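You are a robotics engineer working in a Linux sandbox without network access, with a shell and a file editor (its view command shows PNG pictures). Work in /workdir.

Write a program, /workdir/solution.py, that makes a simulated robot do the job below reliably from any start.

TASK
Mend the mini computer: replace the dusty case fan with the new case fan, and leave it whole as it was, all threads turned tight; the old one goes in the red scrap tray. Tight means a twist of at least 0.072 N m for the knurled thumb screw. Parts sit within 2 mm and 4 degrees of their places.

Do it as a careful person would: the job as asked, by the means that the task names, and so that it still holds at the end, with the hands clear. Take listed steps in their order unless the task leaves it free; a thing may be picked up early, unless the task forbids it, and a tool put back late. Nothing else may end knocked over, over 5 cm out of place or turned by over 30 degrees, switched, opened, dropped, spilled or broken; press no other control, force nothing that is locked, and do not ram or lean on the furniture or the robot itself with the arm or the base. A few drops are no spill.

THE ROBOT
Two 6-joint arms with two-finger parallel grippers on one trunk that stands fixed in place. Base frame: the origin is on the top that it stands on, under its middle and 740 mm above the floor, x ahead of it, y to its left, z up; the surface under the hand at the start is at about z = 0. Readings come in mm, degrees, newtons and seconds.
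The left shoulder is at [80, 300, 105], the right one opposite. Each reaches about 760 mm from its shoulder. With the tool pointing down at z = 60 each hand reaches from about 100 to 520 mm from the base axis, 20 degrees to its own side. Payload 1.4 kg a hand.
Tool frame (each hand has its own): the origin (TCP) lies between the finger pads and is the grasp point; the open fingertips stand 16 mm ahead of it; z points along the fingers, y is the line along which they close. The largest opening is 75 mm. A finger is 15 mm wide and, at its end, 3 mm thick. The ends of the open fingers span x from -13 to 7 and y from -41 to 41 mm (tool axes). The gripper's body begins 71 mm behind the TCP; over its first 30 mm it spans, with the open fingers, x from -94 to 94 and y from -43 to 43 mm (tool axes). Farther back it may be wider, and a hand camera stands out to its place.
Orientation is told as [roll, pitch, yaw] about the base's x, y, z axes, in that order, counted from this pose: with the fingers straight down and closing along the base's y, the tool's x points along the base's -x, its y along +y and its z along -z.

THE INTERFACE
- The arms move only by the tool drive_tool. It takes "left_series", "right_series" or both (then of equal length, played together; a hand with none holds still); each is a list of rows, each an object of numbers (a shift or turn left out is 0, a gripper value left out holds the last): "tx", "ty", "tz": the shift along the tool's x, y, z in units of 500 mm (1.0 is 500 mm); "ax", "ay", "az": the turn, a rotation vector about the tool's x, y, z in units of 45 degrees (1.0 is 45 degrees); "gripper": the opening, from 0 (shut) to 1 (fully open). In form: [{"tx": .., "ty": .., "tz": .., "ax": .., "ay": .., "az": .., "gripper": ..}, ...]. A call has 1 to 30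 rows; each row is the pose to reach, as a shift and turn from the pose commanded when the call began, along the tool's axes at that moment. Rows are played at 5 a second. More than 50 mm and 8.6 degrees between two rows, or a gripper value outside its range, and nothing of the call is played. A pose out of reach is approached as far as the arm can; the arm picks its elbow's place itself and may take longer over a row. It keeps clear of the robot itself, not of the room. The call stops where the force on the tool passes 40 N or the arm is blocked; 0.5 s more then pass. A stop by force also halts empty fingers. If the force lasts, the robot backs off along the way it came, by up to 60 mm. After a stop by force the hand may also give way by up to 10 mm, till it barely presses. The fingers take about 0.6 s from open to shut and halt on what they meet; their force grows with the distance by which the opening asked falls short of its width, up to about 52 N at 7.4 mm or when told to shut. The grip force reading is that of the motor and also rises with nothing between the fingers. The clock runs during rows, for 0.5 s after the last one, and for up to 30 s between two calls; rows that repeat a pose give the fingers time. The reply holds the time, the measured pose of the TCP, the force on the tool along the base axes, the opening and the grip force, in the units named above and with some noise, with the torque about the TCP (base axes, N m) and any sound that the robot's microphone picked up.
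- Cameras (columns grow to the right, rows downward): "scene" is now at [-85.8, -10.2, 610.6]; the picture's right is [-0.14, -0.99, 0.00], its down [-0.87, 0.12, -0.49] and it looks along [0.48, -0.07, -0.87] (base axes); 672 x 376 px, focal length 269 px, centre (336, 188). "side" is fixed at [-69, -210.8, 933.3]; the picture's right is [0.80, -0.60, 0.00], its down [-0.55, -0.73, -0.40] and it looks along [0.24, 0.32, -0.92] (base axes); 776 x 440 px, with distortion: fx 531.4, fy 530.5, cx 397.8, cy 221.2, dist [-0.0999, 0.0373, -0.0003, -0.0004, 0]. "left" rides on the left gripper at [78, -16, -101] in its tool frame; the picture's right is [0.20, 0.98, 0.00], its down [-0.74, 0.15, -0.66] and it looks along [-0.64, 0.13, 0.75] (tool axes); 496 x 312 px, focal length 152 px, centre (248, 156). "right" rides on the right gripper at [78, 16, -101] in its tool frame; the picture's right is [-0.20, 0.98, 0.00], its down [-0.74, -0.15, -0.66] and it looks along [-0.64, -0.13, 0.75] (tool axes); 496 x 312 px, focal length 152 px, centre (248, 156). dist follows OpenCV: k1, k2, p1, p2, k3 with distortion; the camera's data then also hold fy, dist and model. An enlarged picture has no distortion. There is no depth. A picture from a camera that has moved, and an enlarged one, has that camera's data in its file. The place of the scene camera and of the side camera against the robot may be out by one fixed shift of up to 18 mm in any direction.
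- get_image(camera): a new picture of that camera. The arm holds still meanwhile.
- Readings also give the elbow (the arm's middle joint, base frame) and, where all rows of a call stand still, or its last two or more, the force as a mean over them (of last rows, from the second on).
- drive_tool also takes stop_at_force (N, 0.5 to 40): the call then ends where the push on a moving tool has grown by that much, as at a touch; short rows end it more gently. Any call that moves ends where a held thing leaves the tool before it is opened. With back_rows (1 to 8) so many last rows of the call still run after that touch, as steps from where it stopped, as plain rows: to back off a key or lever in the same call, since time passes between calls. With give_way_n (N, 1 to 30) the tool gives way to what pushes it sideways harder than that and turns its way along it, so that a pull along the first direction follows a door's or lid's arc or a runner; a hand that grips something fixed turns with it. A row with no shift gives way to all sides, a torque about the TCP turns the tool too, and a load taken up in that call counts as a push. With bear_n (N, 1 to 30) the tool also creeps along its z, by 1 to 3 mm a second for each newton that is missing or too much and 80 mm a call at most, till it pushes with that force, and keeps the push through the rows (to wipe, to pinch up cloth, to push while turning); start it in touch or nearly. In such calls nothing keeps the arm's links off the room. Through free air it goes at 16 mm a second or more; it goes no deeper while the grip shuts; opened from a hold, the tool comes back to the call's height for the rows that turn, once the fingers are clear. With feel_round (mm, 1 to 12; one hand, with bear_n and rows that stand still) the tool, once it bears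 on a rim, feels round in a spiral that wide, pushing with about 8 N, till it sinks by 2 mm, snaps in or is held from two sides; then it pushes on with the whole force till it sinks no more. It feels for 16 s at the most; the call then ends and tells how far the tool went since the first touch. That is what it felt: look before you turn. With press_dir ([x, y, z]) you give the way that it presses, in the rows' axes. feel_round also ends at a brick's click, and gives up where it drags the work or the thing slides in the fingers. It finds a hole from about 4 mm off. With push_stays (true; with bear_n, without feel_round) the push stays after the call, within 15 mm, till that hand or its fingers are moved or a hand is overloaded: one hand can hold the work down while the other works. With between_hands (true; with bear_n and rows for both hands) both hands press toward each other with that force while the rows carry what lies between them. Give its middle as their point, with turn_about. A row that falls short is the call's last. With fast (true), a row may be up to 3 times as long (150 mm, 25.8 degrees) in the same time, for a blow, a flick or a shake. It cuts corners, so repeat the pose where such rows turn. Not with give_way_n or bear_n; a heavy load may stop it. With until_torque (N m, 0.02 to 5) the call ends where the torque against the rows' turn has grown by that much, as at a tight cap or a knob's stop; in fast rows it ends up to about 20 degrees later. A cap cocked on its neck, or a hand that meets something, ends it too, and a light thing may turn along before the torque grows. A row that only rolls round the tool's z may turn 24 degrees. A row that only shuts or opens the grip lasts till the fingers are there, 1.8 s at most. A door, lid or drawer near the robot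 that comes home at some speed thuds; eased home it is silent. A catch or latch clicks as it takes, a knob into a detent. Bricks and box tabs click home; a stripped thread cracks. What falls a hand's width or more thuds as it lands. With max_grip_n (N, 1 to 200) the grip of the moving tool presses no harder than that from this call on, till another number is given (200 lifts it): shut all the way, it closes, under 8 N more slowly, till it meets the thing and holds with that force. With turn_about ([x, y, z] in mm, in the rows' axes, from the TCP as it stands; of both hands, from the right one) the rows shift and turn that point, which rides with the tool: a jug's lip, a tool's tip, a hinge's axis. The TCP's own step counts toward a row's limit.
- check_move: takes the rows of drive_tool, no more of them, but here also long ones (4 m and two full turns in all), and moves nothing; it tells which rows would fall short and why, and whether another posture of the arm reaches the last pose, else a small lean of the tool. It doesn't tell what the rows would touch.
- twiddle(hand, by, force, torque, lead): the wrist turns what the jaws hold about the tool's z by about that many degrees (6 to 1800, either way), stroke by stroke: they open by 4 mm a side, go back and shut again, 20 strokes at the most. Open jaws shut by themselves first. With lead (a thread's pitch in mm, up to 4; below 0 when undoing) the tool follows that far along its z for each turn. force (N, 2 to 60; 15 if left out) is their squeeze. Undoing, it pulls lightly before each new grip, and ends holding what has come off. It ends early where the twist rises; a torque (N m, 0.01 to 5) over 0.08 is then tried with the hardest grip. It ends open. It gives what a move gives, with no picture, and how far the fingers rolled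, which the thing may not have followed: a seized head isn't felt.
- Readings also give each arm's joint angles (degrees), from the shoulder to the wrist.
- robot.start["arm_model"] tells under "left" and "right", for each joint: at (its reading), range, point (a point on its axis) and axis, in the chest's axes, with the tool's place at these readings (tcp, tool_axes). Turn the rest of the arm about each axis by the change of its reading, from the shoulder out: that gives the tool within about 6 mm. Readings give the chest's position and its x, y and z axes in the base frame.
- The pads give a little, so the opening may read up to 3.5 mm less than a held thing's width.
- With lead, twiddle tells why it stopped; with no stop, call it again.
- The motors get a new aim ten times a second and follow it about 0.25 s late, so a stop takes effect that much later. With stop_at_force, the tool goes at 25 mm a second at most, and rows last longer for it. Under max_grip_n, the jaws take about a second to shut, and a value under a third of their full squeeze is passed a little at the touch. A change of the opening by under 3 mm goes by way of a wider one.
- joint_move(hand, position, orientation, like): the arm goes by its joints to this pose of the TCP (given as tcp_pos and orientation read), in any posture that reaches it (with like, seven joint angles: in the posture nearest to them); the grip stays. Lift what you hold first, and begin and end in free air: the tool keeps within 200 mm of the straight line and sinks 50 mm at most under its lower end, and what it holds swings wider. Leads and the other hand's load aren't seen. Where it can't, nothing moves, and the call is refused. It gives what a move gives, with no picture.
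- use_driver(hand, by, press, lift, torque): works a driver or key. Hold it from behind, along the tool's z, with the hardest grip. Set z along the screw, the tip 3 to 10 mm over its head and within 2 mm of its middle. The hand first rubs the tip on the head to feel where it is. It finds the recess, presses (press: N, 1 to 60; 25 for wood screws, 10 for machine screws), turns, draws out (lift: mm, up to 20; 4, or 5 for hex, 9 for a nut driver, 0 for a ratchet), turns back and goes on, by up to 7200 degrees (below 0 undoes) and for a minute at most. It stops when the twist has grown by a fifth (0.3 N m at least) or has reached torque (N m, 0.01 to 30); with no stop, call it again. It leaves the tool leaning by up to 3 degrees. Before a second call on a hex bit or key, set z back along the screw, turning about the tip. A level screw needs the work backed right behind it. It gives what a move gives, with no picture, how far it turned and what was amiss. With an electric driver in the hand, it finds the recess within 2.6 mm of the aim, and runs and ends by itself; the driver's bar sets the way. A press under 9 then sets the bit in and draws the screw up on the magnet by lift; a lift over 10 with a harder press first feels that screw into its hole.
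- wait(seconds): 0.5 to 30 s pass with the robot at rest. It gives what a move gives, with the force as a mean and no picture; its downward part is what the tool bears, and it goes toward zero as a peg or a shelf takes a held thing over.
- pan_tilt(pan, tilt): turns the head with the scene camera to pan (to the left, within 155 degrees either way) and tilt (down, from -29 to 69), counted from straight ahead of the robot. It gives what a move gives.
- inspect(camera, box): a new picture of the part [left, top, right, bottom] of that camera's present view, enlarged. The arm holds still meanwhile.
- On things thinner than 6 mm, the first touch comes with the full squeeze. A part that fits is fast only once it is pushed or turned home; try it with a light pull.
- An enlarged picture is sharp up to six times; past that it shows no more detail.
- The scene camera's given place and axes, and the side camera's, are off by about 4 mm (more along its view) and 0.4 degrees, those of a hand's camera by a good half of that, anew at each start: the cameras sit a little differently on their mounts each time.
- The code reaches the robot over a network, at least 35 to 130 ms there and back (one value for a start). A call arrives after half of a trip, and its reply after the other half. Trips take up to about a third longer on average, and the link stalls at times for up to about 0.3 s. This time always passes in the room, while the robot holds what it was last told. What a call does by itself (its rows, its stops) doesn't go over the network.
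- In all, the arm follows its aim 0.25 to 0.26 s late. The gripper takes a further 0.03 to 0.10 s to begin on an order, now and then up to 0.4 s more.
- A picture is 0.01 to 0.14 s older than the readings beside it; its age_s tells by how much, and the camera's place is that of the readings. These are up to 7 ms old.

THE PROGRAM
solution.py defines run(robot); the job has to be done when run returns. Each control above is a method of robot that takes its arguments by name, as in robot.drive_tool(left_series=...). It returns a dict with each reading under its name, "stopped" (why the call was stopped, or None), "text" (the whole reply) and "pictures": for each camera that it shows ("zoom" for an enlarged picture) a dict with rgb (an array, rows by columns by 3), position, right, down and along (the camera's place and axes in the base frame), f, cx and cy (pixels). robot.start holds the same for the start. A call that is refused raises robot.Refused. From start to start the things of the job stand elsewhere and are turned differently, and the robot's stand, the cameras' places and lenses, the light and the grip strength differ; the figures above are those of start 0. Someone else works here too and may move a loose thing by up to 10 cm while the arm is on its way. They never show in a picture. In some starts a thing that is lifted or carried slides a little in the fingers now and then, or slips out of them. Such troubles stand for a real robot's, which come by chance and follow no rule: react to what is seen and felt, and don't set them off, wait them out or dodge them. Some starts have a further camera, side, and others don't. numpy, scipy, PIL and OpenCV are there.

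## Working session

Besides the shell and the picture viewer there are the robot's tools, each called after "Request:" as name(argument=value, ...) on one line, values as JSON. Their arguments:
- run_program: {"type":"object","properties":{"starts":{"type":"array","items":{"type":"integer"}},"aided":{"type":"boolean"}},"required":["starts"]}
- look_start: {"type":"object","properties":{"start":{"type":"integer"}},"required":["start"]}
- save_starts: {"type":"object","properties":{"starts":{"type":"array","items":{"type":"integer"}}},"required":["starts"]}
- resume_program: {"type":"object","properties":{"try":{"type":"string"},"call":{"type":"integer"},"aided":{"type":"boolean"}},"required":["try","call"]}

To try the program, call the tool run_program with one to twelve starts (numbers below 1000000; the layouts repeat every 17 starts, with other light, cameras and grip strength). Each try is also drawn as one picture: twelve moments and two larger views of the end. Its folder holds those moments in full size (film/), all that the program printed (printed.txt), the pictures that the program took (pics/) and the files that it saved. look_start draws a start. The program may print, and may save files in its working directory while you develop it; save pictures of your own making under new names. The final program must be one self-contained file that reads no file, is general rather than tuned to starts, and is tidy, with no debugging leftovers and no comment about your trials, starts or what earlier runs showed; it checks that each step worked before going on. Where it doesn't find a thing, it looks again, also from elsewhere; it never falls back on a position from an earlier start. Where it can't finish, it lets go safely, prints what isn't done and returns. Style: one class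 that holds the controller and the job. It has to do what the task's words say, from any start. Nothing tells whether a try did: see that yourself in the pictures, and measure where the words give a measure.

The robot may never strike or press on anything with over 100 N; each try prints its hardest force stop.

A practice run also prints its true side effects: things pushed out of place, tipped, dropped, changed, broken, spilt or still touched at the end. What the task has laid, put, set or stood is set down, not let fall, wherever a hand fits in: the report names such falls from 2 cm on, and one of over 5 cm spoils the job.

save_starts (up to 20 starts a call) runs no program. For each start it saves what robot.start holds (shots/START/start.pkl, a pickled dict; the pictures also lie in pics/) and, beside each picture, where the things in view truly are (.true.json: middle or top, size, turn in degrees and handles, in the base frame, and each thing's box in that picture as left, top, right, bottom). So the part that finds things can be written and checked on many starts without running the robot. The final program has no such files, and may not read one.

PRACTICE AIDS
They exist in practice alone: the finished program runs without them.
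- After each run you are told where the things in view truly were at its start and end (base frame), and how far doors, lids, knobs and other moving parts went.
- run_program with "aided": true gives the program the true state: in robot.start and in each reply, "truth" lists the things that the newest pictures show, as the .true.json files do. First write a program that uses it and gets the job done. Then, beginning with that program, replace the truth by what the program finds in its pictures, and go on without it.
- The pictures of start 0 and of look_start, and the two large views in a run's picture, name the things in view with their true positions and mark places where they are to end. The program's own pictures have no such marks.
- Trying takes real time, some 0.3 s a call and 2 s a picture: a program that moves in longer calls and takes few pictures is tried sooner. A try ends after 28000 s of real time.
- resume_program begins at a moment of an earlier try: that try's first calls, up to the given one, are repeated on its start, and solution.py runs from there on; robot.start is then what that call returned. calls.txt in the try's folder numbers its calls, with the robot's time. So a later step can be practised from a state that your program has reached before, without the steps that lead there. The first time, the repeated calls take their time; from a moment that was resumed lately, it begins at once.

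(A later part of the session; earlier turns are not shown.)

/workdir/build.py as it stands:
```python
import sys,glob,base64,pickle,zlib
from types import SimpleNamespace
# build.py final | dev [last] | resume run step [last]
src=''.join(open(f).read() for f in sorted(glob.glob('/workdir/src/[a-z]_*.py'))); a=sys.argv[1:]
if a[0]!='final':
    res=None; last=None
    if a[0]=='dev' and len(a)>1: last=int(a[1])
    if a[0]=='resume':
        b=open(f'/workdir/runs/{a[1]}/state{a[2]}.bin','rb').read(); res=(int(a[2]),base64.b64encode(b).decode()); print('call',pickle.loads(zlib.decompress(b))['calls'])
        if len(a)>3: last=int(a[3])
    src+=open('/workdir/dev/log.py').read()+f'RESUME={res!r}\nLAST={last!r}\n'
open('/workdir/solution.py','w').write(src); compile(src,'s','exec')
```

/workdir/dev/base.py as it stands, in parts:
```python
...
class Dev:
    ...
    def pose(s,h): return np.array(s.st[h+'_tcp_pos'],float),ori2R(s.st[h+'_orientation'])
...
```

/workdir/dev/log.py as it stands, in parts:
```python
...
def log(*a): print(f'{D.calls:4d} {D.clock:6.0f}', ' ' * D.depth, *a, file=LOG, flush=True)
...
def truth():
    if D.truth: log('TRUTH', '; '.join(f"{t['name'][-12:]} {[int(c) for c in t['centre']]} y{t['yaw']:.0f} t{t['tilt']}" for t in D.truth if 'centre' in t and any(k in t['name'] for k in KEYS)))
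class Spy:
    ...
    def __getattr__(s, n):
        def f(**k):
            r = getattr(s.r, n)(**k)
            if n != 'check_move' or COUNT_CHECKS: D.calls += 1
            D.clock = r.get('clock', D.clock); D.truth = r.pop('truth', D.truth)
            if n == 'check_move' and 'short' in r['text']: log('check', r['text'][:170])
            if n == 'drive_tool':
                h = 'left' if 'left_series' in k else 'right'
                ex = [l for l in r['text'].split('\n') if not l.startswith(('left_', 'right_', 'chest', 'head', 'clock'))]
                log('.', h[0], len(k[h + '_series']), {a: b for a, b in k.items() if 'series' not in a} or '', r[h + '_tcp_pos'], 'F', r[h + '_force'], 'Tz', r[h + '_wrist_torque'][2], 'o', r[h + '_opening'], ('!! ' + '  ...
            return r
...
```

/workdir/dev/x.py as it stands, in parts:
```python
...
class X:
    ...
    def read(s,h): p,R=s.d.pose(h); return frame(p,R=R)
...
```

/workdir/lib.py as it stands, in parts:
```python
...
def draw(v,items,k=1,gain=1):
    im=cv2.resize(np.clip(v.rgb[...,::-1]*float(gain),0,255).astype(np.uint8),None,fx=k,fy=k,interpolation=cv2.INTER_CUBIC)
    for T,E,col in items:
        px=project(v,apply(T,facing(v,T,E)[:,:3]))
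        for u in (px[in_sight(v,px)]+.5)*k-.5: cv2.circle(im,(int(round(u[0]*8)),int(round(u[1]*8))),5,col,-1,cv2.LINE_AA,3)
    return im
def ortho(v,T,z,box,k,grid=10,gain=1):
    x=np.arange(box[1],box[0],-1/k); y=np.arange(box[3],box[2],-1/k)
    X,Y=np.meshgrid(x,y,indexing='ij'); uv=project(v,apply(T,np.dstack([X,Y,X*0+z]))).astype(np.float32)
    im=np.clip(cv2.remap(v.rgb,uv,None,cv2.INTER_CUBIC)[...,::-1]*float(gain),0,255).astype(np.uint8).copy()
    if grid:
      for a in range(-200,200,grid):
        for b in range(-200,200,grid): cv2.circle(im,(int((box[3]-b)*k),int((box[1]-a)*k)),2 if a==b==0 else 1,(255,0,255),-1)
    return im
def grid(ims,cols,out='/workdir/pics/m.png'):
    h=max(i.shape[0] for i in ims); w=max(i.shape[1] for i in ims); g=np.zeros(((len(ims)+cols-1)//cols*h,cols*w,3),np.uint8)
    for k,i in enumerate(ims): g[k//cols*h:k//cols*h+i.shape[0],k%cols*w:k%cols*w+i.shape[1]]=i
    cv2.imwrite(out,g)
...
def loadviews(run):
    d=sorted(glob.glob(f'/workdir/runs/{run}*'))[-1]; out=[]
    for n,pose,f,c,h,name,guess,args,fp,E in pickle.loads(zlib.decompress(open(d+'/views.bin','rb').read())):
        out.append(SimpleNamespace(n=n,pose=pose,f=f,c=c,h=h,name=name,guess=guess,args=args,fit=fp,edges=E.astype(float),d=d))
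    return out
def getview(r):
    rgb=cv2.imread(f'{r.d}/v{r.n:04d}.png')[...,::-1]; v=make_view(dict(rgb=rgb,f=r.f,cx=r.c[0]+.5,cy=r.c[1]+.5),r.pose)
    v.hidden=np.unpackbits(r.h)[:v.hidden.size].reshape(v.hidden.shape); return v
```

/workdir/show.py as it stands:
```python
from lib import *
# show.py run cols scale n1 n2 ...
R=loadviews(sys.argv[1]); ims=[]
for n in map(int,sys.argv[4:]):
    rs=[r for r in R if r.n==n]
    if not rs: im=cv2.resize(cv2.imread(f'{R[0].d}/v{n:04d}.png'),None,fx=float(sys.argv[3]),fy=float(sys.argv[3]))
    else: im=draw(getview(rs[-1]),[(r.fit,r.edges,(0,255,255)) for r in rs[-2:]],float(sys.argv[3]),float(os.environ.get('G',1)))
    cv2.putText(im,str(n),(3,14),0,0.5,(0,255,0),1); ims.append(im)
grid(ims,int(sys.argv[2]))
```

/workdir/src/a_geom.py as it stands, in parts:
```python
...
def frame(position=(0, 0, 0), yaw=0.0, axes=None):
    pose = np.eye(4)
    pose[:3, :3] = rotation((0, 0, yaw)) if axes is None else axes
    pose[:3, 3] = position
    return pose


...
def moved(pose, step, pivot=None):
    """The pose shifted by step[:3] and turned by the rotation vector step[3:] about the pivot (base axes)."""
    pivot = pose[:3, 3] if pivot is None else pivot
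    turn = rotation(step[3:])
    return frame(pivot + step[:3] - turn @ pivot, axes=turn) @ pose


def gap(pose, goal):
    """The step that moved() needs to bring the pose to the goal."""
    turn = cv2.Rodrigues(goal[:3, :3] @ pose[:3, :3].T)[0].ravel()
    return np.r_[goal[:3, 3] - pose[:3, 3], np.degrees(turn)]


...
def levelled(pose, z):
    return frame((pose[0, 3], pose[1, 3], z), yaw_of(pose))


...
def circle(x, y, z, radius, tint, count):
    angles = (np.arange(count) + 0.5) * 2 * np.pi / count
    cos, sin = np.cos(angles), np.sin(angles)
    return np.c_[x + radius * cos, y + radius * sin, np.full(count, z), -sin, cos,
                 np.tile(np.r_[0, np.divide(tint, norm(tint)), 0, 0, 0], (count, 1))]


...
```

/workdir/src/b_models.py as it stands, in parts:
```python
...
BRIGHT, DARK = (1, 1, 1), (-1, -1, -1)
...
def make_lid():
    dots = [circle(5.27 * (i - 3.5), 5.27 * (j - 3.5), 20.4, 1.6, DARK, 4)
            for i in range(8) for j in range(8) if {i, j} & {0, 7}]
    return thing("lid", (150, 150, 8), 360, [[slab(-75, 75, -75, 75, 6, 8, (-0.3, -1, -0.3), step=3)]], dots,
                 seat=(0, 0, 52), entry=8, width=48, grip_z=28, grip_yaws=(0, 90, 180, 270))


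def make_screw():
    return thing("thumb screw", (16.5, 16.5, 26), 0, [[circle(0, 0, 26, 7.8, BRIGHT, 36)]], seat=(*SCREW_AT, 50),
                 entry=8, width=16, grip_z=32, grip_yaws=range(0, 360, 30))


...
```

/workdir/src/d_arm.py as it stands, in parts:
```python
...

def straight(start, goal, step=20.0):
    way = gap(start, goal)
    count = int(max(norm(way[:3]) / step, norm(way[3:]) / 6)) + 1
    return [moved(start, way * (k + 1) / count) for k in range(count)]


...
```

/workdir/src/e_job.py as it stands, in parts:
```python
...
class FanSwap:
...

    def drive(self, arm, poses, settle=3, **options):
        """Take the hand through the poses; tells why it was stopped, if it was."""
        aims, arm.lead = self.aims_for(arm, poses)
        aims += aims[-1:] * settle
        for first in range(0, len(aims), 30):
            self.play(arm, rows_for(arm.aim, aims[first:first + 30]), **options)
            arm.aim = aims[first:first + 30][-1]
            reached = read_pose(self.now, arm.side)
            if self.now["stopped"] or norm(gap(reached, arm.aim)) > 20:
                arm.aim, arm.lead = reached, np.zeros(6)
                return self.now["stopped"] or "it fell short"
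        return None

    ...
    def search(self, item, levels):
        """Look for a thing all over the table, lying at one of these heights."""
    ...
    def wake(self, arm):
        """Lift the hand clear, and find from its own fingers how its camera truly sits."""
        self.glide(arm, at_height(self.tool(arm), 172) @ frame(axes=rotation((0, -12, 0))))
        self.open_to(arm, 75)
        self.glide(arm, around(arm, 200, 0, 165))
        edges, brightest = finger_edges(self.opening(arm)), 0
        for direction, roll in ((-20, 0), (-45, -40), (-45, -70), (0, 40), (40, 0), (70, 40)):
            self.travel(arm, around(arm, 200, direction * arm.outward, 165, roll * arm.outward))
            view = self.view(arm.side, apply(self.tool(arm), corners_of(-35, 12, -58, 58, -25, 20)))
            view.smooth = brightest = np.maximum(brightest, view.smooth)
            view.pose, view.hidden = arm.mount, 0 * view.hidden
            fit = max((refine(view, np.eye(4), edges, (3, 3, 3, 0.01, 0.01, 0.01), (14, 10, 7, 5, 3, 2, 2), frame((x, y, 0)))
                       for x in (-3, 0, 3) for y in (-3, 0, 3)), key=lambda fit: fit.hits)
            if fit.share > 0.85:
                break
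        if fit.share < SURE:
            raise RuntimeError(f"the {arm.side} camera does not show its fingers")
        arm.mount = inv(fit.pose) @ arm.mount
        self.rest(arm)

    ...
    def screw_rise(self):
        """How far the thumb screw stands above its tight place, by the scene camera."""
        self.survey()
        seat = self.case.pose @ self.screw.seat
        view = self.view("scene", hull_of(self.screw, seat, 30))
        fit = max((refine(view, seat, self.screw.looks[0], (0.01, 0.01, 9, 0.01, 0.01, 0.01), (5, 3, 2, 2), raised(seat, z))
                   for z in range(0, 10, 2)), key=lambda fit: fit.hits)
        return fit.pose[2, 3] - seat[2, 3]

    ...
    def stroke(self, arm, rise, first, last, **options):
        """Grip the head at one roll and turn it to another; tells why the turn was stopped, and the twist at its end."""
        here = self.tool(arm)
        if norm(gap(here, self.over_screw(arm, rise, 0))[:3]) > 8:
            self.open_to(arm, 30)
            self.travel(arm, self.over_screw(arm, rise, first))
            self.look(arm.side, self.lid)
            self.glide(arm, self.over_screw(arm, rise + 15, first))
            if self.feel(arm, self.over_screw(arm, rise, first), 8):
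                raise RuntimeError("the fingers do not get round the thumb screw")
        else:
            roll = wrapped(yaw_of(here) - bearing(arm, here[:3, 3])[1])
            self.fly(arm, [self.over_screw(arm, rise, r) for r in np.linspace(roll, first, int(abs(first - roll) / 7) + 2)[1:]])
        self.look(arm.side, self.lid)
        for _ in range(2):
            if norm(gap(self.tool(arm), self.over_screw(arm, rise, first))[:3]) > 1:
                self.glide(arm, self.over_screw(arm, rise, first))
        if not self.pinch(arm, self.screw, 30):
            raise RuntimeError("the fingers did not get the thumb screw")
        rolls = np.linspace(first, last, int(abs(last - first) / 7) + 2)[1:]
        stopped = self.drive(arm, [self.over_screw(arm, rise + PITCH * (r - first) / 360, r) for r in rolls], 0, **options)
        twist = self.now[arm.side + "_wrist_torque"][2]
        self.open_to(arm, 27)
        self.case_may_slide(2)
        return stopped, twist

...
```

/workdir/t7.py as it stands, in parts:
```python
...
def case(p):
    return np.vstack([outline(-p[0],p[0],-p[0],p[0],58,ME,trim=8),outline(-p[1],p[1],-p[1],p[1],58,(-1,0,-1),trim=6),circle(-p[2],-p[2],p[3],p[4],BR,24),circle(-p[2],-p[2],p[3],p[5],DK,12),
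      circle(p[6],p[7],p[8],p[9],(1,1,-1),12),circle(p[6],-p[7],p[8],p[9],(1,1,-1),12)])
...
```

```bash
cd /workdir && cat > ed.py <<'EOF'
def sub(f,a,b,n=1):
    p=f'/workdir/{f}' if '/' in f else __import__('glob').glob(f'/workdir/src/{f}_*.py')[0]; s=open(p).read()
    assert s.count(a)==n,(s.count(a),a); open(p,'w').write(s.replace(a,b))
def fn(f,name,new):
    import re,glob
    p=glob.glob(f'/workdir/src/{f}_*.py')[0]; s=open(p).read()
    m=re.search(r'^( *)def '+name+r'\(.*\n(?:(?:\1 +.*)?\n)*',s,re.M); old=m.group(0); body=old.rstrip('\n')
    open(p,'w').write(s[:m.start()]+((new.strip('\n')+old[len(body):]) if new else '')+s[m.end():])
EOF
python3 - <<'EOF'
from ed import *
fn('d','straight','''
def straight(start, goal, step, turn=6.0):
    way = gap(start, goal)
    count = int(max(norm(way[:3]) / step, norm(way[3:]) / turn)) + 1
    return [moved(start, way * (k + 1) / count) for k in range(count)]
''')
sub('e','''        aims += aims[-1:] * settle
''','''        aims = [aim for a, b in zip([arm.aim] + aims, aims) for aim in straight(a, b, 48, 8.4)] + aims[-1:] * settle
''')
sub('e','settle=3','settle=4')
sub('e','int(abs(first - roll) / 7)','int(abs(first - roll) / 7.5)')
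sub('b','circle(0, 0, 26, 7.8, BRIGHT, 36)','circle(0, 0, 25, 7.8, BRIGHT, 36)')
sub('e','''        seat = self.case.pose @ self.screw.seat
''','''        seat = levelled(self.lid.pose, self.lid.pose[2, 3]) @ inv(self.lid.seat) @ self.screw.seat
''')
sub('e','if fit.share > 0.85:','if fit.share > 0.8:')
sub('dev/log.py',"('left_', 'right_', 'chest'","('left', 'right', 'chest'")
sub('dev/log.py',"""f"{t['name'][-12:]} {[int(c) for c in t['centre']]} y{t['yaw']:.0f} t{t['tilt']}" """,'''f"{t['name'].replace('case fan', '').split()[-1][:5]}{[int(c) for c in t['centre']]}y{t['yaw']:.0f}" + (f"t{t['tilt']}" if t['tilt'] else '') ''')
EOF
python3 build.py dev && timeout 300 python3 smoke.py | tail -3
```

```text
the new fan cannot be found
the new fan cannot be found
Not done: find the things; undo the thumb screw; take off the lid; take off the drive bridge; take off the air duct; put the dusty fan in the scrap tray; fit the new fan; fit the air duct; fit the drive bridge; fit the lid; tighten the thumb screw
```

Request:
run_program(starts=[3,7], aided=true)

```text
start 3: the program ran to its end; ended at 1067 s after 607 calls; force stops 0; side effects: none; picture: runs/019_start3/film.png
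truly, at the start (base frame, mm): new case fan middle [208.0, 189.0, 5.0], turned 86.0 degrees; mini computer lid middle [265.0, 30.0, 63.0], turned -90.0 degrees; knurled thumb screw middle [206.0, -29.0, 63.0], turned -90.0 degrees; scrap top [240.0, -170.0, 4.0], turned -90.0 degrees; green cross screwdriver middle [381.0, 385.0, 70.0], turned -90.0 degrees; screwdriver foot middle [380.0, 385.0, 20.0], turned -90.0 degrees; netbook blower middle [288.0, 380.0, 4.0], turned -90.0 degrees; red scrap tray middle [240.0, -170.0, 15.0], turned -90.0 degrees; screw rail middle [200.0, 365.0, 9.0], turned -90.0 degrees; flat netbook battery middle [290.0, 492.0, 17.0], turned 0.0 degrees; battery rest middle [290.0, 485.0, 6.0], turned 0.0 degrees; leaflet middle [485.0, 26.0, 133.0], turned -94.0 degrees; mini computer middle [265.0, 30.0, 29.0], turned -90.0 degrees; black pack lid middle [345.0, -660.0, 14.0], turned -90.0 degrees; nickel contact plate middle [167.0, -590.0, 15.0], turned -90.0 degrees; green guard board middle [222.0, -650.0, 15.0], turned -90.0 degrees
truly, at the end (base frame, mm): new case fan middle [242.0, 42.0, 25.0], turned 90.0 degrees; orange air duct middle [273.0, 42.0, 35.0], turned -90.0 degrees; blue drive bridge middle [252.0, 30.0, 49.0], turned -90.0 degrees; mini computer lid middle [310.0, -348.0, 11.0], turned -90.0 degrees; knurled thumb screw middle [251.0, -406.0, 13.0], turned -69.0 degrees; dusty case fan middle [242.0, -171.0, 9.0], turned 0.0 degrees; scrap top [240.0, -170.0, 4.0], turned -90.0 degrees; mini computer middle [265.0, 30.0, 29.0], turned -90.0 degrees; nickel contact plate middle [167.0, -590.0, 15.0], turned -90.0 degrees; leaflet middle [485.0, 26.0, 133.0], turned -94.0 degrees; nickel contact plate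 middle [167.0, -630.0, 15.0], turned -90.0 degrees; red scrap tray middle [240.0, -170.0, 15.0], turned -90.0 degrees; slotted parts block middle [182.0, -650.0, 7.0], turned -90.0 degrees; nickel contact plate middle [167.0, -670.0, 15.0], turned -90.0 degrees; green guard board middle [222.0, -650.0, 15.0], turned -90.0 degrees; black pack lid middle [345.0, -660.0, 14.0], turned -90.0 degrees
the lid is not to be seen over the case
the lid does not go into its seat
the fingers did not get the lid
the fingers did not get the lid
the fingers did not get the lid
the fingers did not get the lid
Not done: fit the lid; tighten the thumb screw

start 7: the program ran to its end; ended at 2393 s after 868 calls; force stops 0; side effects: none; picture: runs/019_start7/film.png
truly, at the start (base frame, mm): new case fan middle [24.0, 137.0, 5.0], turned 52.0 degrees; mini computer lid middle [265.0, 130.0, 63.0], turned -90.0 degrees; knurled thumb screw middle [206.0, 71.0, 63.0], turned -90.0 degrees; scrap top [240.0, -70.0, 4.0], turned -90.0 degrees; green cross screwdriver middle [381.0, 485.0, 70.0], turned -90.0 degrees; leaflet middle [471.0, -31.0, 133.0], turned -85.0 degrees; screwdriver foot middle [380.0, 485.0, 20.0], turned -90.0 degrees; mini computer middle [265.0, 130.0, 29.0], turned -90.0 degrees; netbook blower middle [288.0, 480.0, 4.0], turned -90.0 degrees; red scrap tray middle [240.0, -70.0, 15.0], turned -90.0 degrees; screw rail middle [200.0, 465.0, 9.0], turned -90.0 degrees; flat netbook battery middle [290.0, 592.0, 17.0], turned 0.0 degrees; battery rest middle [290.0, 585.0, 6.0], turned 0.0 degrees; black pack lid middle [345.0, -560.0, 14.0], turned -90.0 degrees; nickel contact plate middle [167.0, -490.0, 15.0], turned -90.0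 degrees; green guard board middle [222.0, -550.0, 15.0], turned -90.0 degrees
truly, at the end (base frame, mm): new case fan middle [24.0, 137.0, 5.0], turned 52.0 degrees; mini computer lid middle [264.0, 129.0, 63.0], turned -90.0 degrees; knurled thumb screw middle [206.0, 70.0, 67.0], turned 61.0 degrees; scrap top [240.0, -70.0, 4.0], turned -90.0 degrees; mini computer middle [264.0, 129.0, 29.0], turned -90.0 degrees; nickel contact plate middle [167.0, -490.0, 15.0], turned -90.0 degrees; nickel contact plate middle [167.0, -530.0, 15.0], turned -90.0 degrees; red scrap tray middle [240.0, -70.0, 15.0], turned -90.0 degrees; nickel contact plate middle [167.0, -570.0, 15.0], turned -90.0 degrees; slotted parts block middle [182.0, -550.0, 7.0], turned -90.0 degrees; green guard board middle [222.0, -550.0, 15.0], turned -90.0 degrees; leaflet middle [471.0, -31.0, 133.0], turned -85.0 degrees; black pack lid middle [345.0, -560.0, 14.0], turned -90.0 degrees; screw rail middle [200.0, 465.0, 9.0], turned -90.0 degrees; netbook blower middle [288.0, 480.0, 4.0], turned -90.0 degrees
the thumb screw does not come up
the thumb screw does not come up
the thumb screw does not come up
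the thumb screw does not come up
the thumb screw does not come up
the thumb screw does not come up
Not done: undo the thumb screw; take off the lid; take off the drive bridge; take off the air duct; put the dusty fan in the scrap tray; fit the new fan; fit the air duct; fit the drive bridge; fit the lid; tighten the thumb screw
```

```bash
cd /workdir && grep STEP runs/019_start3/log.txt; ./L 019_start7 | grep "screw_rise" | awk '{printf "%s:%s ", $1, $5}'; echo; ./L 019_start3 | grep "screw_rise"; ./L 019_start3 | grep -A70 "STEP 9" | grep -v "learn\|TRUTH"
```

```text
   0      0  STEP 0 find the things
  46    116  STEP 1 undo the thumb screw
 131    362  STEP 2 take off the lid
 155    403  STEP 3 take off the drive bridge
 182    448  STEP 4 take off the air duct
 213    504  STEP 5 put the dusty fan in the scrap tray
 241    557  STEP 6 fit the new fan
 290    621  STEP 7 fit the air duct
 342    686  STEP 8 fit the drive bridge
 381    740  STEP 9 fit the lid
49:-2.20 133:2.90 174:2.51 221:2.37 269:2.82 311:3.10 349:2.71 390:3.07 429:2.95 473:2.57 520:2.44 569:2.74 612:2.53 659:2.63 702:2.63 744:2.74 785:2.95 829:2.74 
 49 116 screw_rise -> -0.14
 131 362 screw_rise -> 4.48
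 381 740 STEP 9 fit the lid
 381 740 BUILD_IN lid 
 381 740 SURVEY 
 384 749 fit 384 scene computer r12 share 0.94 hits 364/388 (265.8,35.6,0.3 y0.6 t0.1) d [-0.1 -0.2 -0. -0.1 -0. -0.2] 0.2s
 385 749 fit 385 scene scrap tray r12 share 0.99 hits 117/236 (240.5,-163.1,5.5 y0.3 t1.1) d [0.1 -0.2 -0. 0. -0. -0.] 0.1s
 386 749 fit 386 scene lid r12 share 0.85 hits 177/504 (278.9,-334.9,11.8 y-0.1 t0.1) d [-10.5 10.5 14.7 1.2 -0.8 -0.] 0.1s
 389 749 plan -> [right,(0.0,0.0,28.0 y-0.0 t0.0),(265.9,35.7,52.3 y0.6 t0.1)]
 389 749 PICK right lid (0.0,0.0,28.0 y-0.0 t0.0) 
 392 756 fit 392 right lid r12 share 0.75 hits 134/504 (289.7,-343.3,4.5 y0.2 t1.2) d [10.8 -8.5 -7.3 0.6 -1. 0.3] 0.1s
 393 758 glide miss [0.7 -0.9 -0.6 -0. 0.1 0.2]
 394 758 fit 394 right lid r6 share 0.68 hits 129/504 (289.3,-344.9,2.6 y-0.0 t3.0) d [-0.4 -1.6 -1.9 2.3 1. -0.1] 0.1s
 395 760 glide miss [0.1 -0. 0.3 0.1 -0. -0.1]
 396 760 fit 396 right lid r6 share 0.95 hits 255/504 (289.0,-344.9,-2.5 y-0.1 t1.2) d [-0.3 0. -5.1 -4. 0.7 -0.1] 0.1s
 397 762 glide miss [-1.2 0.7 -1. -0. 0. 0.2]
 398 762 fit 398 right lid r6 share 0.97 hits 253/504 (289.2,-344.8,-2.6 y-0.2 t1.3) d [0.3 0.1 -0.2 -0.1 -0. -0.] 0.1s
 399 766 feel -> False
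 399 766 feel miss [-0.5 -1.1 0.6 -0.2 0.3 0.]
 401 770 feel -> False
 401 770 feel miss [-0.6 -0.3 -1.5 -0.1 -0.2 -0.1]
 402 773 glide miss [-1.6 -0.8 -1.9 -0.1 -0.2 -0.2]
 403 773 fit 403 right lid r6 share 0.96 hits 247/504 (287.1,-347.3,75.8 y-0.6 t1.5) d [-0.2 -1.3 -0.2 -0.1 -0.1 -0.1] 0.0s
 404 779 INSERT right 
 405 779 fit 405 right lid r6 share 0.93 hits 248/504 (264.4,36.5,74.5 y0.9 t2.4) d [0.8 -0.1 -2.9 -0.2 -2.8 0.1] 0.1s
 406 779 fit 406 scene lid r6 share 0.89 hits 106/504 (259.0,36.4,74.0 y0.9 t2.4) d [-5.5 -0.1 -0.6 0.1 -0. -0.1] 0.0s
 406 779 misfit -> [7.01,21.66,2.50]
 407 781 glide miss [0.9 -1.1 0.1 0.1 -0.5 0.]
 408 781 fit 408 right lid r6 share 0.78 hits 125/504 (268.8,32.8,69.0 y0.7 t3.1) d [1.8 -1.8 1.7 3.1 -0.1 0.] 0.0s
 409 781 fit 409 scene lid r6 share 0.59 hits 73/504 (260.8,34.1,68.3 y1.0 t3.1) d [-8. 1.3 -0.7 -0.1 -0.1 0.2] 0.0s
 409 781 RAISED insert RuntimeError('the lid is not to be seen over the case')
 409 781 BACK_OFF 
 412 801 . r 30 {'stop_at_force': 8} [284.0,-346.5,32.2] F [-1.1,0.0,2.1] Tz -0.05 o 47.6 !! stopped in row 27 (right hand): the force on the tool changed by as much as was asked; the commanded pose now lies on
 412 801 feel -> True
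 412 801 feel miss [-1.3 0. 5.5 0.2 0. 0.]
 412 801 LET_GO right 
 415 806 glide miss [1.5 0.1 -0.2 -0. -0. 0.1]
 417 810 glide miss [-0.5 -0. -0.2 0. 0. 0.1]
 417 810 BUILD_IN lid 
 417 810 SURVEY 
 419 814 fit 419 scene computer r12 share 0.94 hits 366/388 (265.8,35.6,0.3 y0.6 t0.1) d [0. -0. -0. -0. -0. -0.] 0.1s
 420 814 fit 420 scene scrap tray r12 share 0.99 hits 117/236 (240.5,-163.1,5.5 y0.3 t1.1) d [-0. 0. -0. 0. 0. -0.] 0.1s
 421 814 fit 421 scene lid r12 share 0.87 hits 182/504 (280.7,-331.7,12.0 y-0.1 t0.2) d [-6. 12.2 13.5 -0.1 -0.1 -0.1] 0.1s
 424 814 plan -> [right,(0.0,0.0,28.0 y-0.0 t0.0),(265.9,35.7,52.2 y0.6 t0.1)]
 424 814 PICK right lid (0.0,0.0,28.0 y-0.0 t0.0) 
 427 822 fit 427 right lid r12 share 0.74 hits 145/504 (291.9,-341.4,5.3 y0.4 t3.6) d [11.2 -9.7 -6.7 3.5 -0.1 0.4] 0.1s
 428 825 glide miss [-0.8 -1. -1.3 -0.1 0.2 -0.2]
 429 825 fit 429 right lid r6 share 0.69 hits 117/504 (291.1,-342.2,2.3 y0.0 t4.3) d [-0.9 -0.8 -3. 0.8 0.4 -0.3] 0.1s
 430 829 feel -> False
 430 829 feel miss [0. -0.4 0.5 -0.2 0.1 0.3]
 432 834 feel -> False
 432 834 feel miss [0.8 -1.3 0.2 0. -0.6 0.2]
 433 836 glide miss [-0.2 0.2 0.6 0. -0.3 0.1]
 434 836 fit 434 right lid r6 share 0.84 hits 164/504 (292.5,-347.6,75.4 y0.7 t3.5) d [0.5 -4.3 -3.8 -0.8 0.2 0.3] 0.0s
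 435 843 INSERT right 
 436 843 fit 436 right lid r6 share 0.91 hits 243/504 (268.2,38.8,74.2 y0.4 t4.6) d [0. 2.8 -1.2 -4.7 0.1 -0.1] 0.0s
 437 843 fit 437 scene lid r6 share 0.63 hits 71/504 (266.9,38.3,73.7 y0.5 t4.7) d [-1.3 -0.5 -0.5 -0.1 -0.1 0.1] 0.0s
 437 843 misfit -> [2.78,21.46,4.61]
 438 845 glide miss [-1.1 -0.8 -0.4 -0.7 0. -0.1]
 439 845 fit 439 right lid r6 share 0.97 hits 259/504 (266.0,35.1,67.4 y0.4 t0.8) d [1.3 0.5 0.6 0. 0.1 -0.1] 0.1s
 440 845 fit 440 scene lid r6 share 0.95 hits 111/504 (260.7,34.3,66.9 y0.4 t0.7) d [-5.3 -0.8 -0.5 0. -0.1 -0.] 0.0s
 440 845 misfit -> [5.46,14.68,0.63]
 441 847 glide miss [-0. -1.2 -0.5 -0. -0.1 -0.2]
 442 847 fit 442 right lid r6 share 0.84 hits 149/504 (268.8,36.0,62.7 y0.5 t1.4) d [2.9 1.5 0.5 -1.2 -0. 0.1] 0.1s
 443 847 fit 443 scene lid r6 share 0.92 hits 114/504 (263.1,34.4,62.7 y0.4 t1.1) d [-5.7 -1.6 -0.1 0.3 -0.1 -0.1] 0.0s
 443 847 misfit -> [3.14,10.41,1.04]
 444 849 glide miss [-0.9 -0.6 -0.1 -0.3 0. 0.5]
 445 849 fit 445 right lid r6 share 0.78 hits 138/504 (270.7,36.4,63.2 y0.7 t1.2) d [5.7 1.6 0.6 -0.5 -0.8 -0.5] 0.1s
```

```bash
cd /workdir && G=1.4 python3 show.py 019_start3 3 1 392 394 408 440 443 445; ./L 019_start3 446 520 | grep "misfit\|feel\|RAISED\|!!" | cut -c1-100 | head -50
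```

```text
 446 849 misfit -> [2.90,10.98,1.12]
 449 851 misfit -> [3.36,10.28,0.57]
 452 853 misfit -> [2.67,9.29,0.96]
 455 855 misfit -> [3.09,10.58,2.25]
 458 857 misfit -> [2.58,9.67,0.73]
 461 859 misfit -> [3.13,10.59,0.31]
 464 861 misfit -> [2.85,10.18,0.58]
 467 863 misfit -> [15.17,11.21,0.58]
 470 866 misfit -> [2.52,8.87,0.57]
 473 868 misfit -> [2.77,10.00,0.51]
 476 870 misfit -> [3.00,10.15,0.11]
 479 872 misfit -> [3.48,11.21,0.76]
 482 874 misfit -> [3.03,10.60,0.29]
 485 876 misfit -> [3.23,10.77,0.62]
 488 878 misfit -> [3.23,10.78,0.17]
 491 880 misfit -> [16.10,11.35,0.33]
 494 882 misfit -> [2.59,9.58,0.41]
 497 885 misfit -> [3.44,11.61,0.49]
 500 887 misfit -> [2.99,10.68,0.61]
 503 889 misfit -> [1.91,11.16,0.70]
 506 891 misfit -> [3.12,10.26,0.47]
 507 893 RAISED insert RuntimeError('the lid does not go into its seat')
 511 912 . r 27 {'stop_at_force': 8} [308.8,-348.5,33.5] F [0.6,-0.4,2.1] Tz 0.05 o 47.6 !! stopped 
 511 912 feel -> True
 511 912 feel miss [-1.6 1. 4.7 0.1 0.2 0.4]
```

View /workdir/pics/m.png

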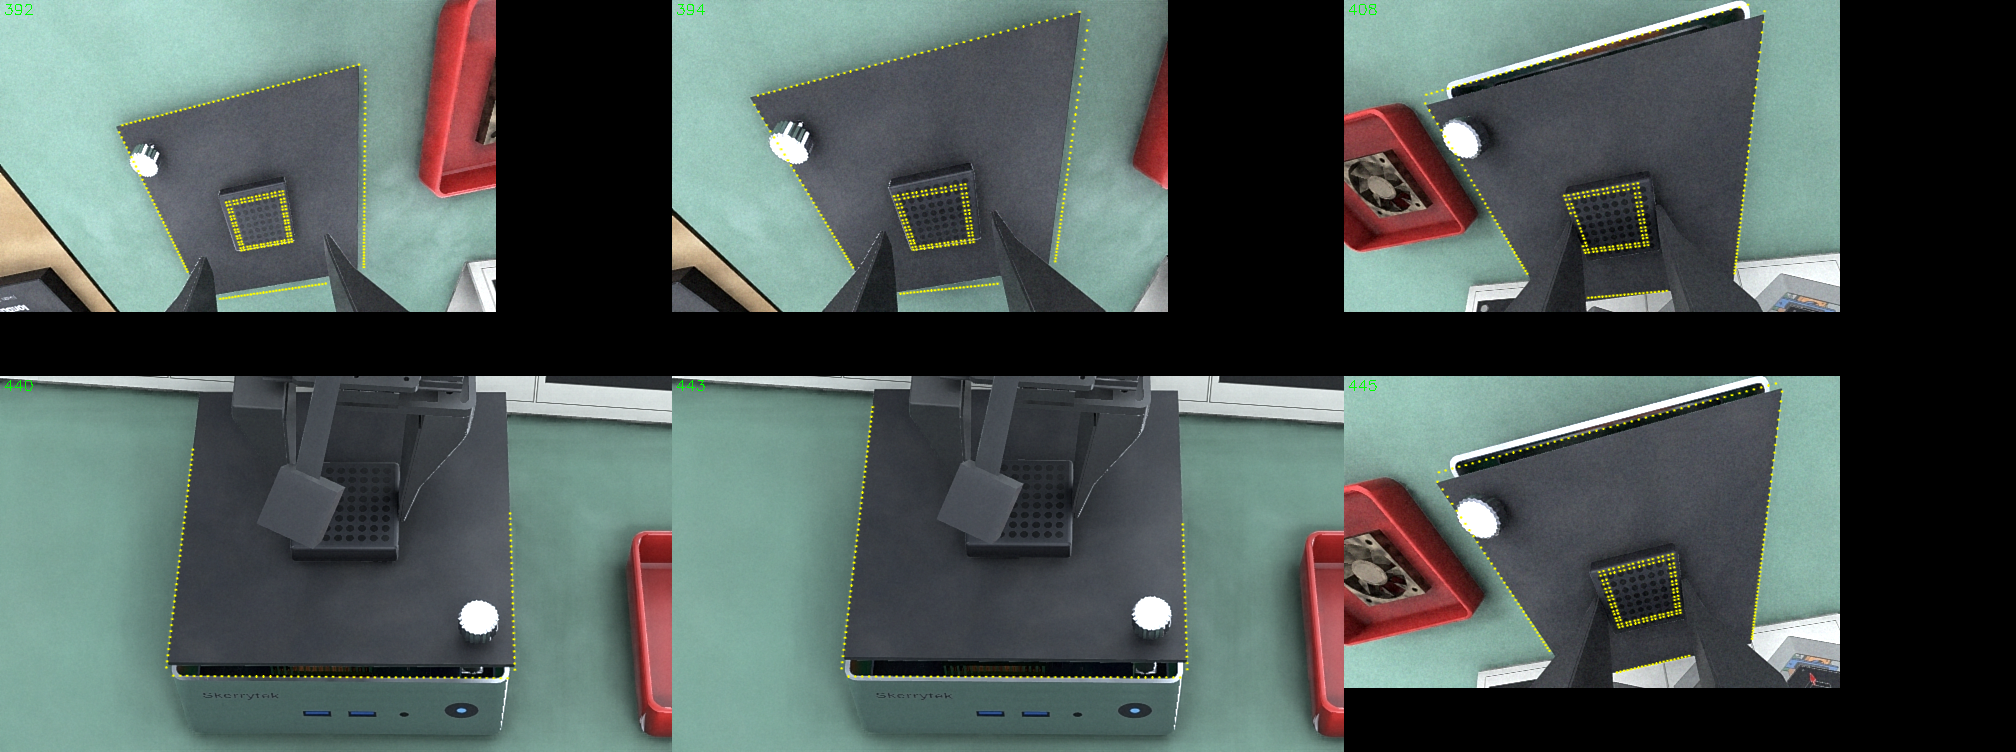

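```bash
cd /workdir && cat > t1.py <<'EOF'
from lib import *
R=loadviews('019_start3'); r=[r for r in R if r.n==386][0]; v=getview(r)
ims=[draw(v,[(r.fit,r.edges[:200],(0,255,255))],1.5,1.3)[:,200:850]]
c=[r for r in R if r.name=='computer' and 240<r.n<290 and r.f<600][0]; print(c.n,c.f)
ims.append(ortho(getview(c),c.fit,58,(-80,-45,-80,-45),14,5)); 
c=[r for r in R if r.name=='computer' and r.n==384][0];ims.append(ortho(getview(c),c.fit,58,(-80,-45,-80,-45),14,5))
R=loadviews('019_start7'); lid=make_lid(); sc=make_screw()
for r in R:
    if r.name=='lid' and r.n in (47,131):
        v=getview(r); P=r.fit; print(r.n,P[:3,3],gap(frame(P[:3,3]),P)[3:]); ims.append(draw(v,[(P,r.edges[:200],(0,255,255)),(P@inv(lid.seat)@sc.seat,sc.looks[0],(0,0,255))],2,1.2)[200:,350:1000])
grid(ims,3)
EOF
python3 t1.py; ./L 019_start7 0 60 | grep -v "TRUTH\|glide" | cut -c1-150 | tail -42
```

```text
264 294.1
47 [261.77 136.41  51.88] [ 0.1  -0.03 -0.21]
131 [253.23 138.09  51.75] [ 0.06 -0.03  0.36]
 19 39 learn [-0. 0. 2.84 -0.16 -0.01 0.] [261.8 136.31 -0.21]
 19 39 SEARCH scrap tray [0] 
 20 39 fit 20 scene scrap tray r300 share 0.96 hits 114/236 (231.3,-63.7,9.8 y-1.1 t6.1) d [-8.7 216.3 9.8 -1.7 5.8 -1.2] 0.6s
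 20 39 fit 20 scene scrap tray r300 share 0.48 hits 56/236 (124.8,431.6,0.9 y-27.5 t2.7) d [-115.2 151.6 0.9 -1.9 -2. -27.5] 0.6s
 21 39 fit 21 scene scrap tray r10 share 0.99 hits 117/236 (230.5,-62.8,9.4 y-0.4 t2.4) d [-0.7 0.9 -0.4 1.4 -3.4 0.7] 0.1s
 21 39 SEARCH new fan [0] 
 22 39 fit 22 scene new fan r300 share 0.63 hits 99/272 (477.3,-90.2,0.9 y-28.0 t2.8) d [237.3 189.8 0.9 -1.3 2.5 -28.] 0.7s
 22 39 fit 22 scene new fan r300 share 0.82 hits 133/272 (19.3,142.0,5.4 y-39.4 t1.3) d [-220.7 -138. 5.4 0.1 -1.4 -39.4] 0.7s
 23 39 fit 23 scene new fan r10 share 0.95 hits 169/272 (20.5,144.4,-1.3 y-38.7 t1.1) d [1.2 2.4 -6.7 0.9 0.3 0.7] 0.2s
 23 39 CALIBRATE left 
 25 54 fit 25 left lid r30 share 0.82 hits 132/504 (272.4,111.6,49.4 y-1.8 t11.6) d [10.6 -24.7 -2.6 -3.3 -11.2 -1.3] 0.1s
 25 54 learn [0. 0. 0. 0. 0. 0.] [261.8 136.31 -0.21]
 27 59 fit 27 left lid r12 share 0.55 hits 131/504 (260.4,104.8,56.5 y-0.1 t12.8) d [-12. -6.9 7.2 2.2 -1.6 1.8] 0.1s
 28 59 fit 28 left lid r42 share 0.82 hits 216/504 (261.6,104.2,60.2 y-1.7 t5.9) d [-10.8 -7.4 10.8 -0.9 7.1 -0.4] 0.1s
 28 59 learn [-0.02 0.73 0.58 4.28 -0.68 -0.07] [244.17 123.51 -1.65]
 31 68 fit 31 left lid r12 share 1.00 hits 248/504 (244.6,128.8,52.1 y-1.6 t0.4) d [0.6 5.2 -0. 0.1 -0.2 0.] 0.1s
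 31 68 learn [-0.42 -0.27 1.52 4.63 -0.68 1.43] [241.91 131.26 0.27]
 33 74 fit 33 left lid r12 share 0.89 hits 222/504 (244.4,129.7,51.9 y0.1 t0.3) d [2.4 -1.7 -0.3 -0. -0.1 -0.1] 0.1s
 33 74 learn [-0.91 -0.1 1.37 4.78 -0.71 1.53] [244.23 132.29 0.82]
 34 80 CALIBRATE right 
 37 88 fit 37 right lid r30 share 0.92 hits 146/504 (263.6,125.9,50.3 y3.2 t2.4) d [18. -5.5 -1.5 -1.1 2.3 2.5] 0.1s
 37 88 learn [2.74 0.03 0.17 -1.63 1.36 2.] [254.81 139.18 3.82]
 39 94 fit 39 right lid r12 share 0.99 hits 234/504 (252.1,136.9,50.9 y3.7 t0.8) d [-2.5 -1.9 -1.4 -0.2 0.3 -0.2] 0.1s
 39 94 learn [3.18 -0.44 0.82 -2.18 1.34 3.29] [252.37 138.84 2.97]
 42 103 fit 42 right lid r12 share 1.00 hits 257/504 (252.8,138.6,54.5 y2.9 t0.2) d [1.1 -0.1 2.9 0. -0.7 0.1] 0.1s
 42 103 learn [3.02 -0.39 1. -2.44 1.06 3.06] [252.52 139.26 3.01]
 44 108 fit 44 right lid r12 share 1.00 hits 91/504 (252.2,138.6,49.9 y3.0 t0.5) d [-0.6 -0.6 -3. 0. 0.5 0.] 0.1s
 44 108 learn [3.07 -0.23 0.66 -2.37 1.14 3.08] [252.78 140.02 3.05]
 46 116 STEP 1 undo the thumb screw
 46 116 UNDO_SCREW 
 46 116 SURVEY 
 47 116 fit 47 scene lid r12 share 0.98 hits 302/504 (261.8,136.4,51.9 y-0.2 t0.1) d [9.1 -3.3 1. 0. -0.5 -3.3] 0.1s
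 47 116 learn [-7.57 2.87 3.18 -0.18 0.03 0.11] [253.6 139.66 -0.09]
 48 116 fit 48 scene scrap tray r12 share 0.98 hits 116/236 (222.7,-59.6,9.6 y-0.3 t2.5) d [-7.9 3.2 0.2 0. 0. 0.1] 0.1s
 49 116 screw_rise -> -2.20
 49 116 STROKE left 0.00 -90 90 
 53 130 fit 53 left lid r6 share 0.97 hits 164/504 (251.3,138.9,54.5 y3.2 t0.4) d [-2.4 -0.8 2.5 -0.5 -0.2 3.3] 0.0s
 53 130 learn [-3.44 0.34 1.14 4.64 -0.78 1.25] [251.44 138.42 3.13]
 55 135 feel -> False
 55 135 feel miss [1.2 -0.4 0.4 -0.1 -0.2 0.2]
 56 135 fit 56 left lid r6 share 0.99 hits 155/504 (251.2,138.7,53.7 y3.2 t0.4) d [-0.2 0.2 0.3 0. -0.2 -0.] 0.1s
 56 135 learn [-3.49 0.5 1.09 4.62 -0.86 1.18] [251.38 138.29 3.13]
```

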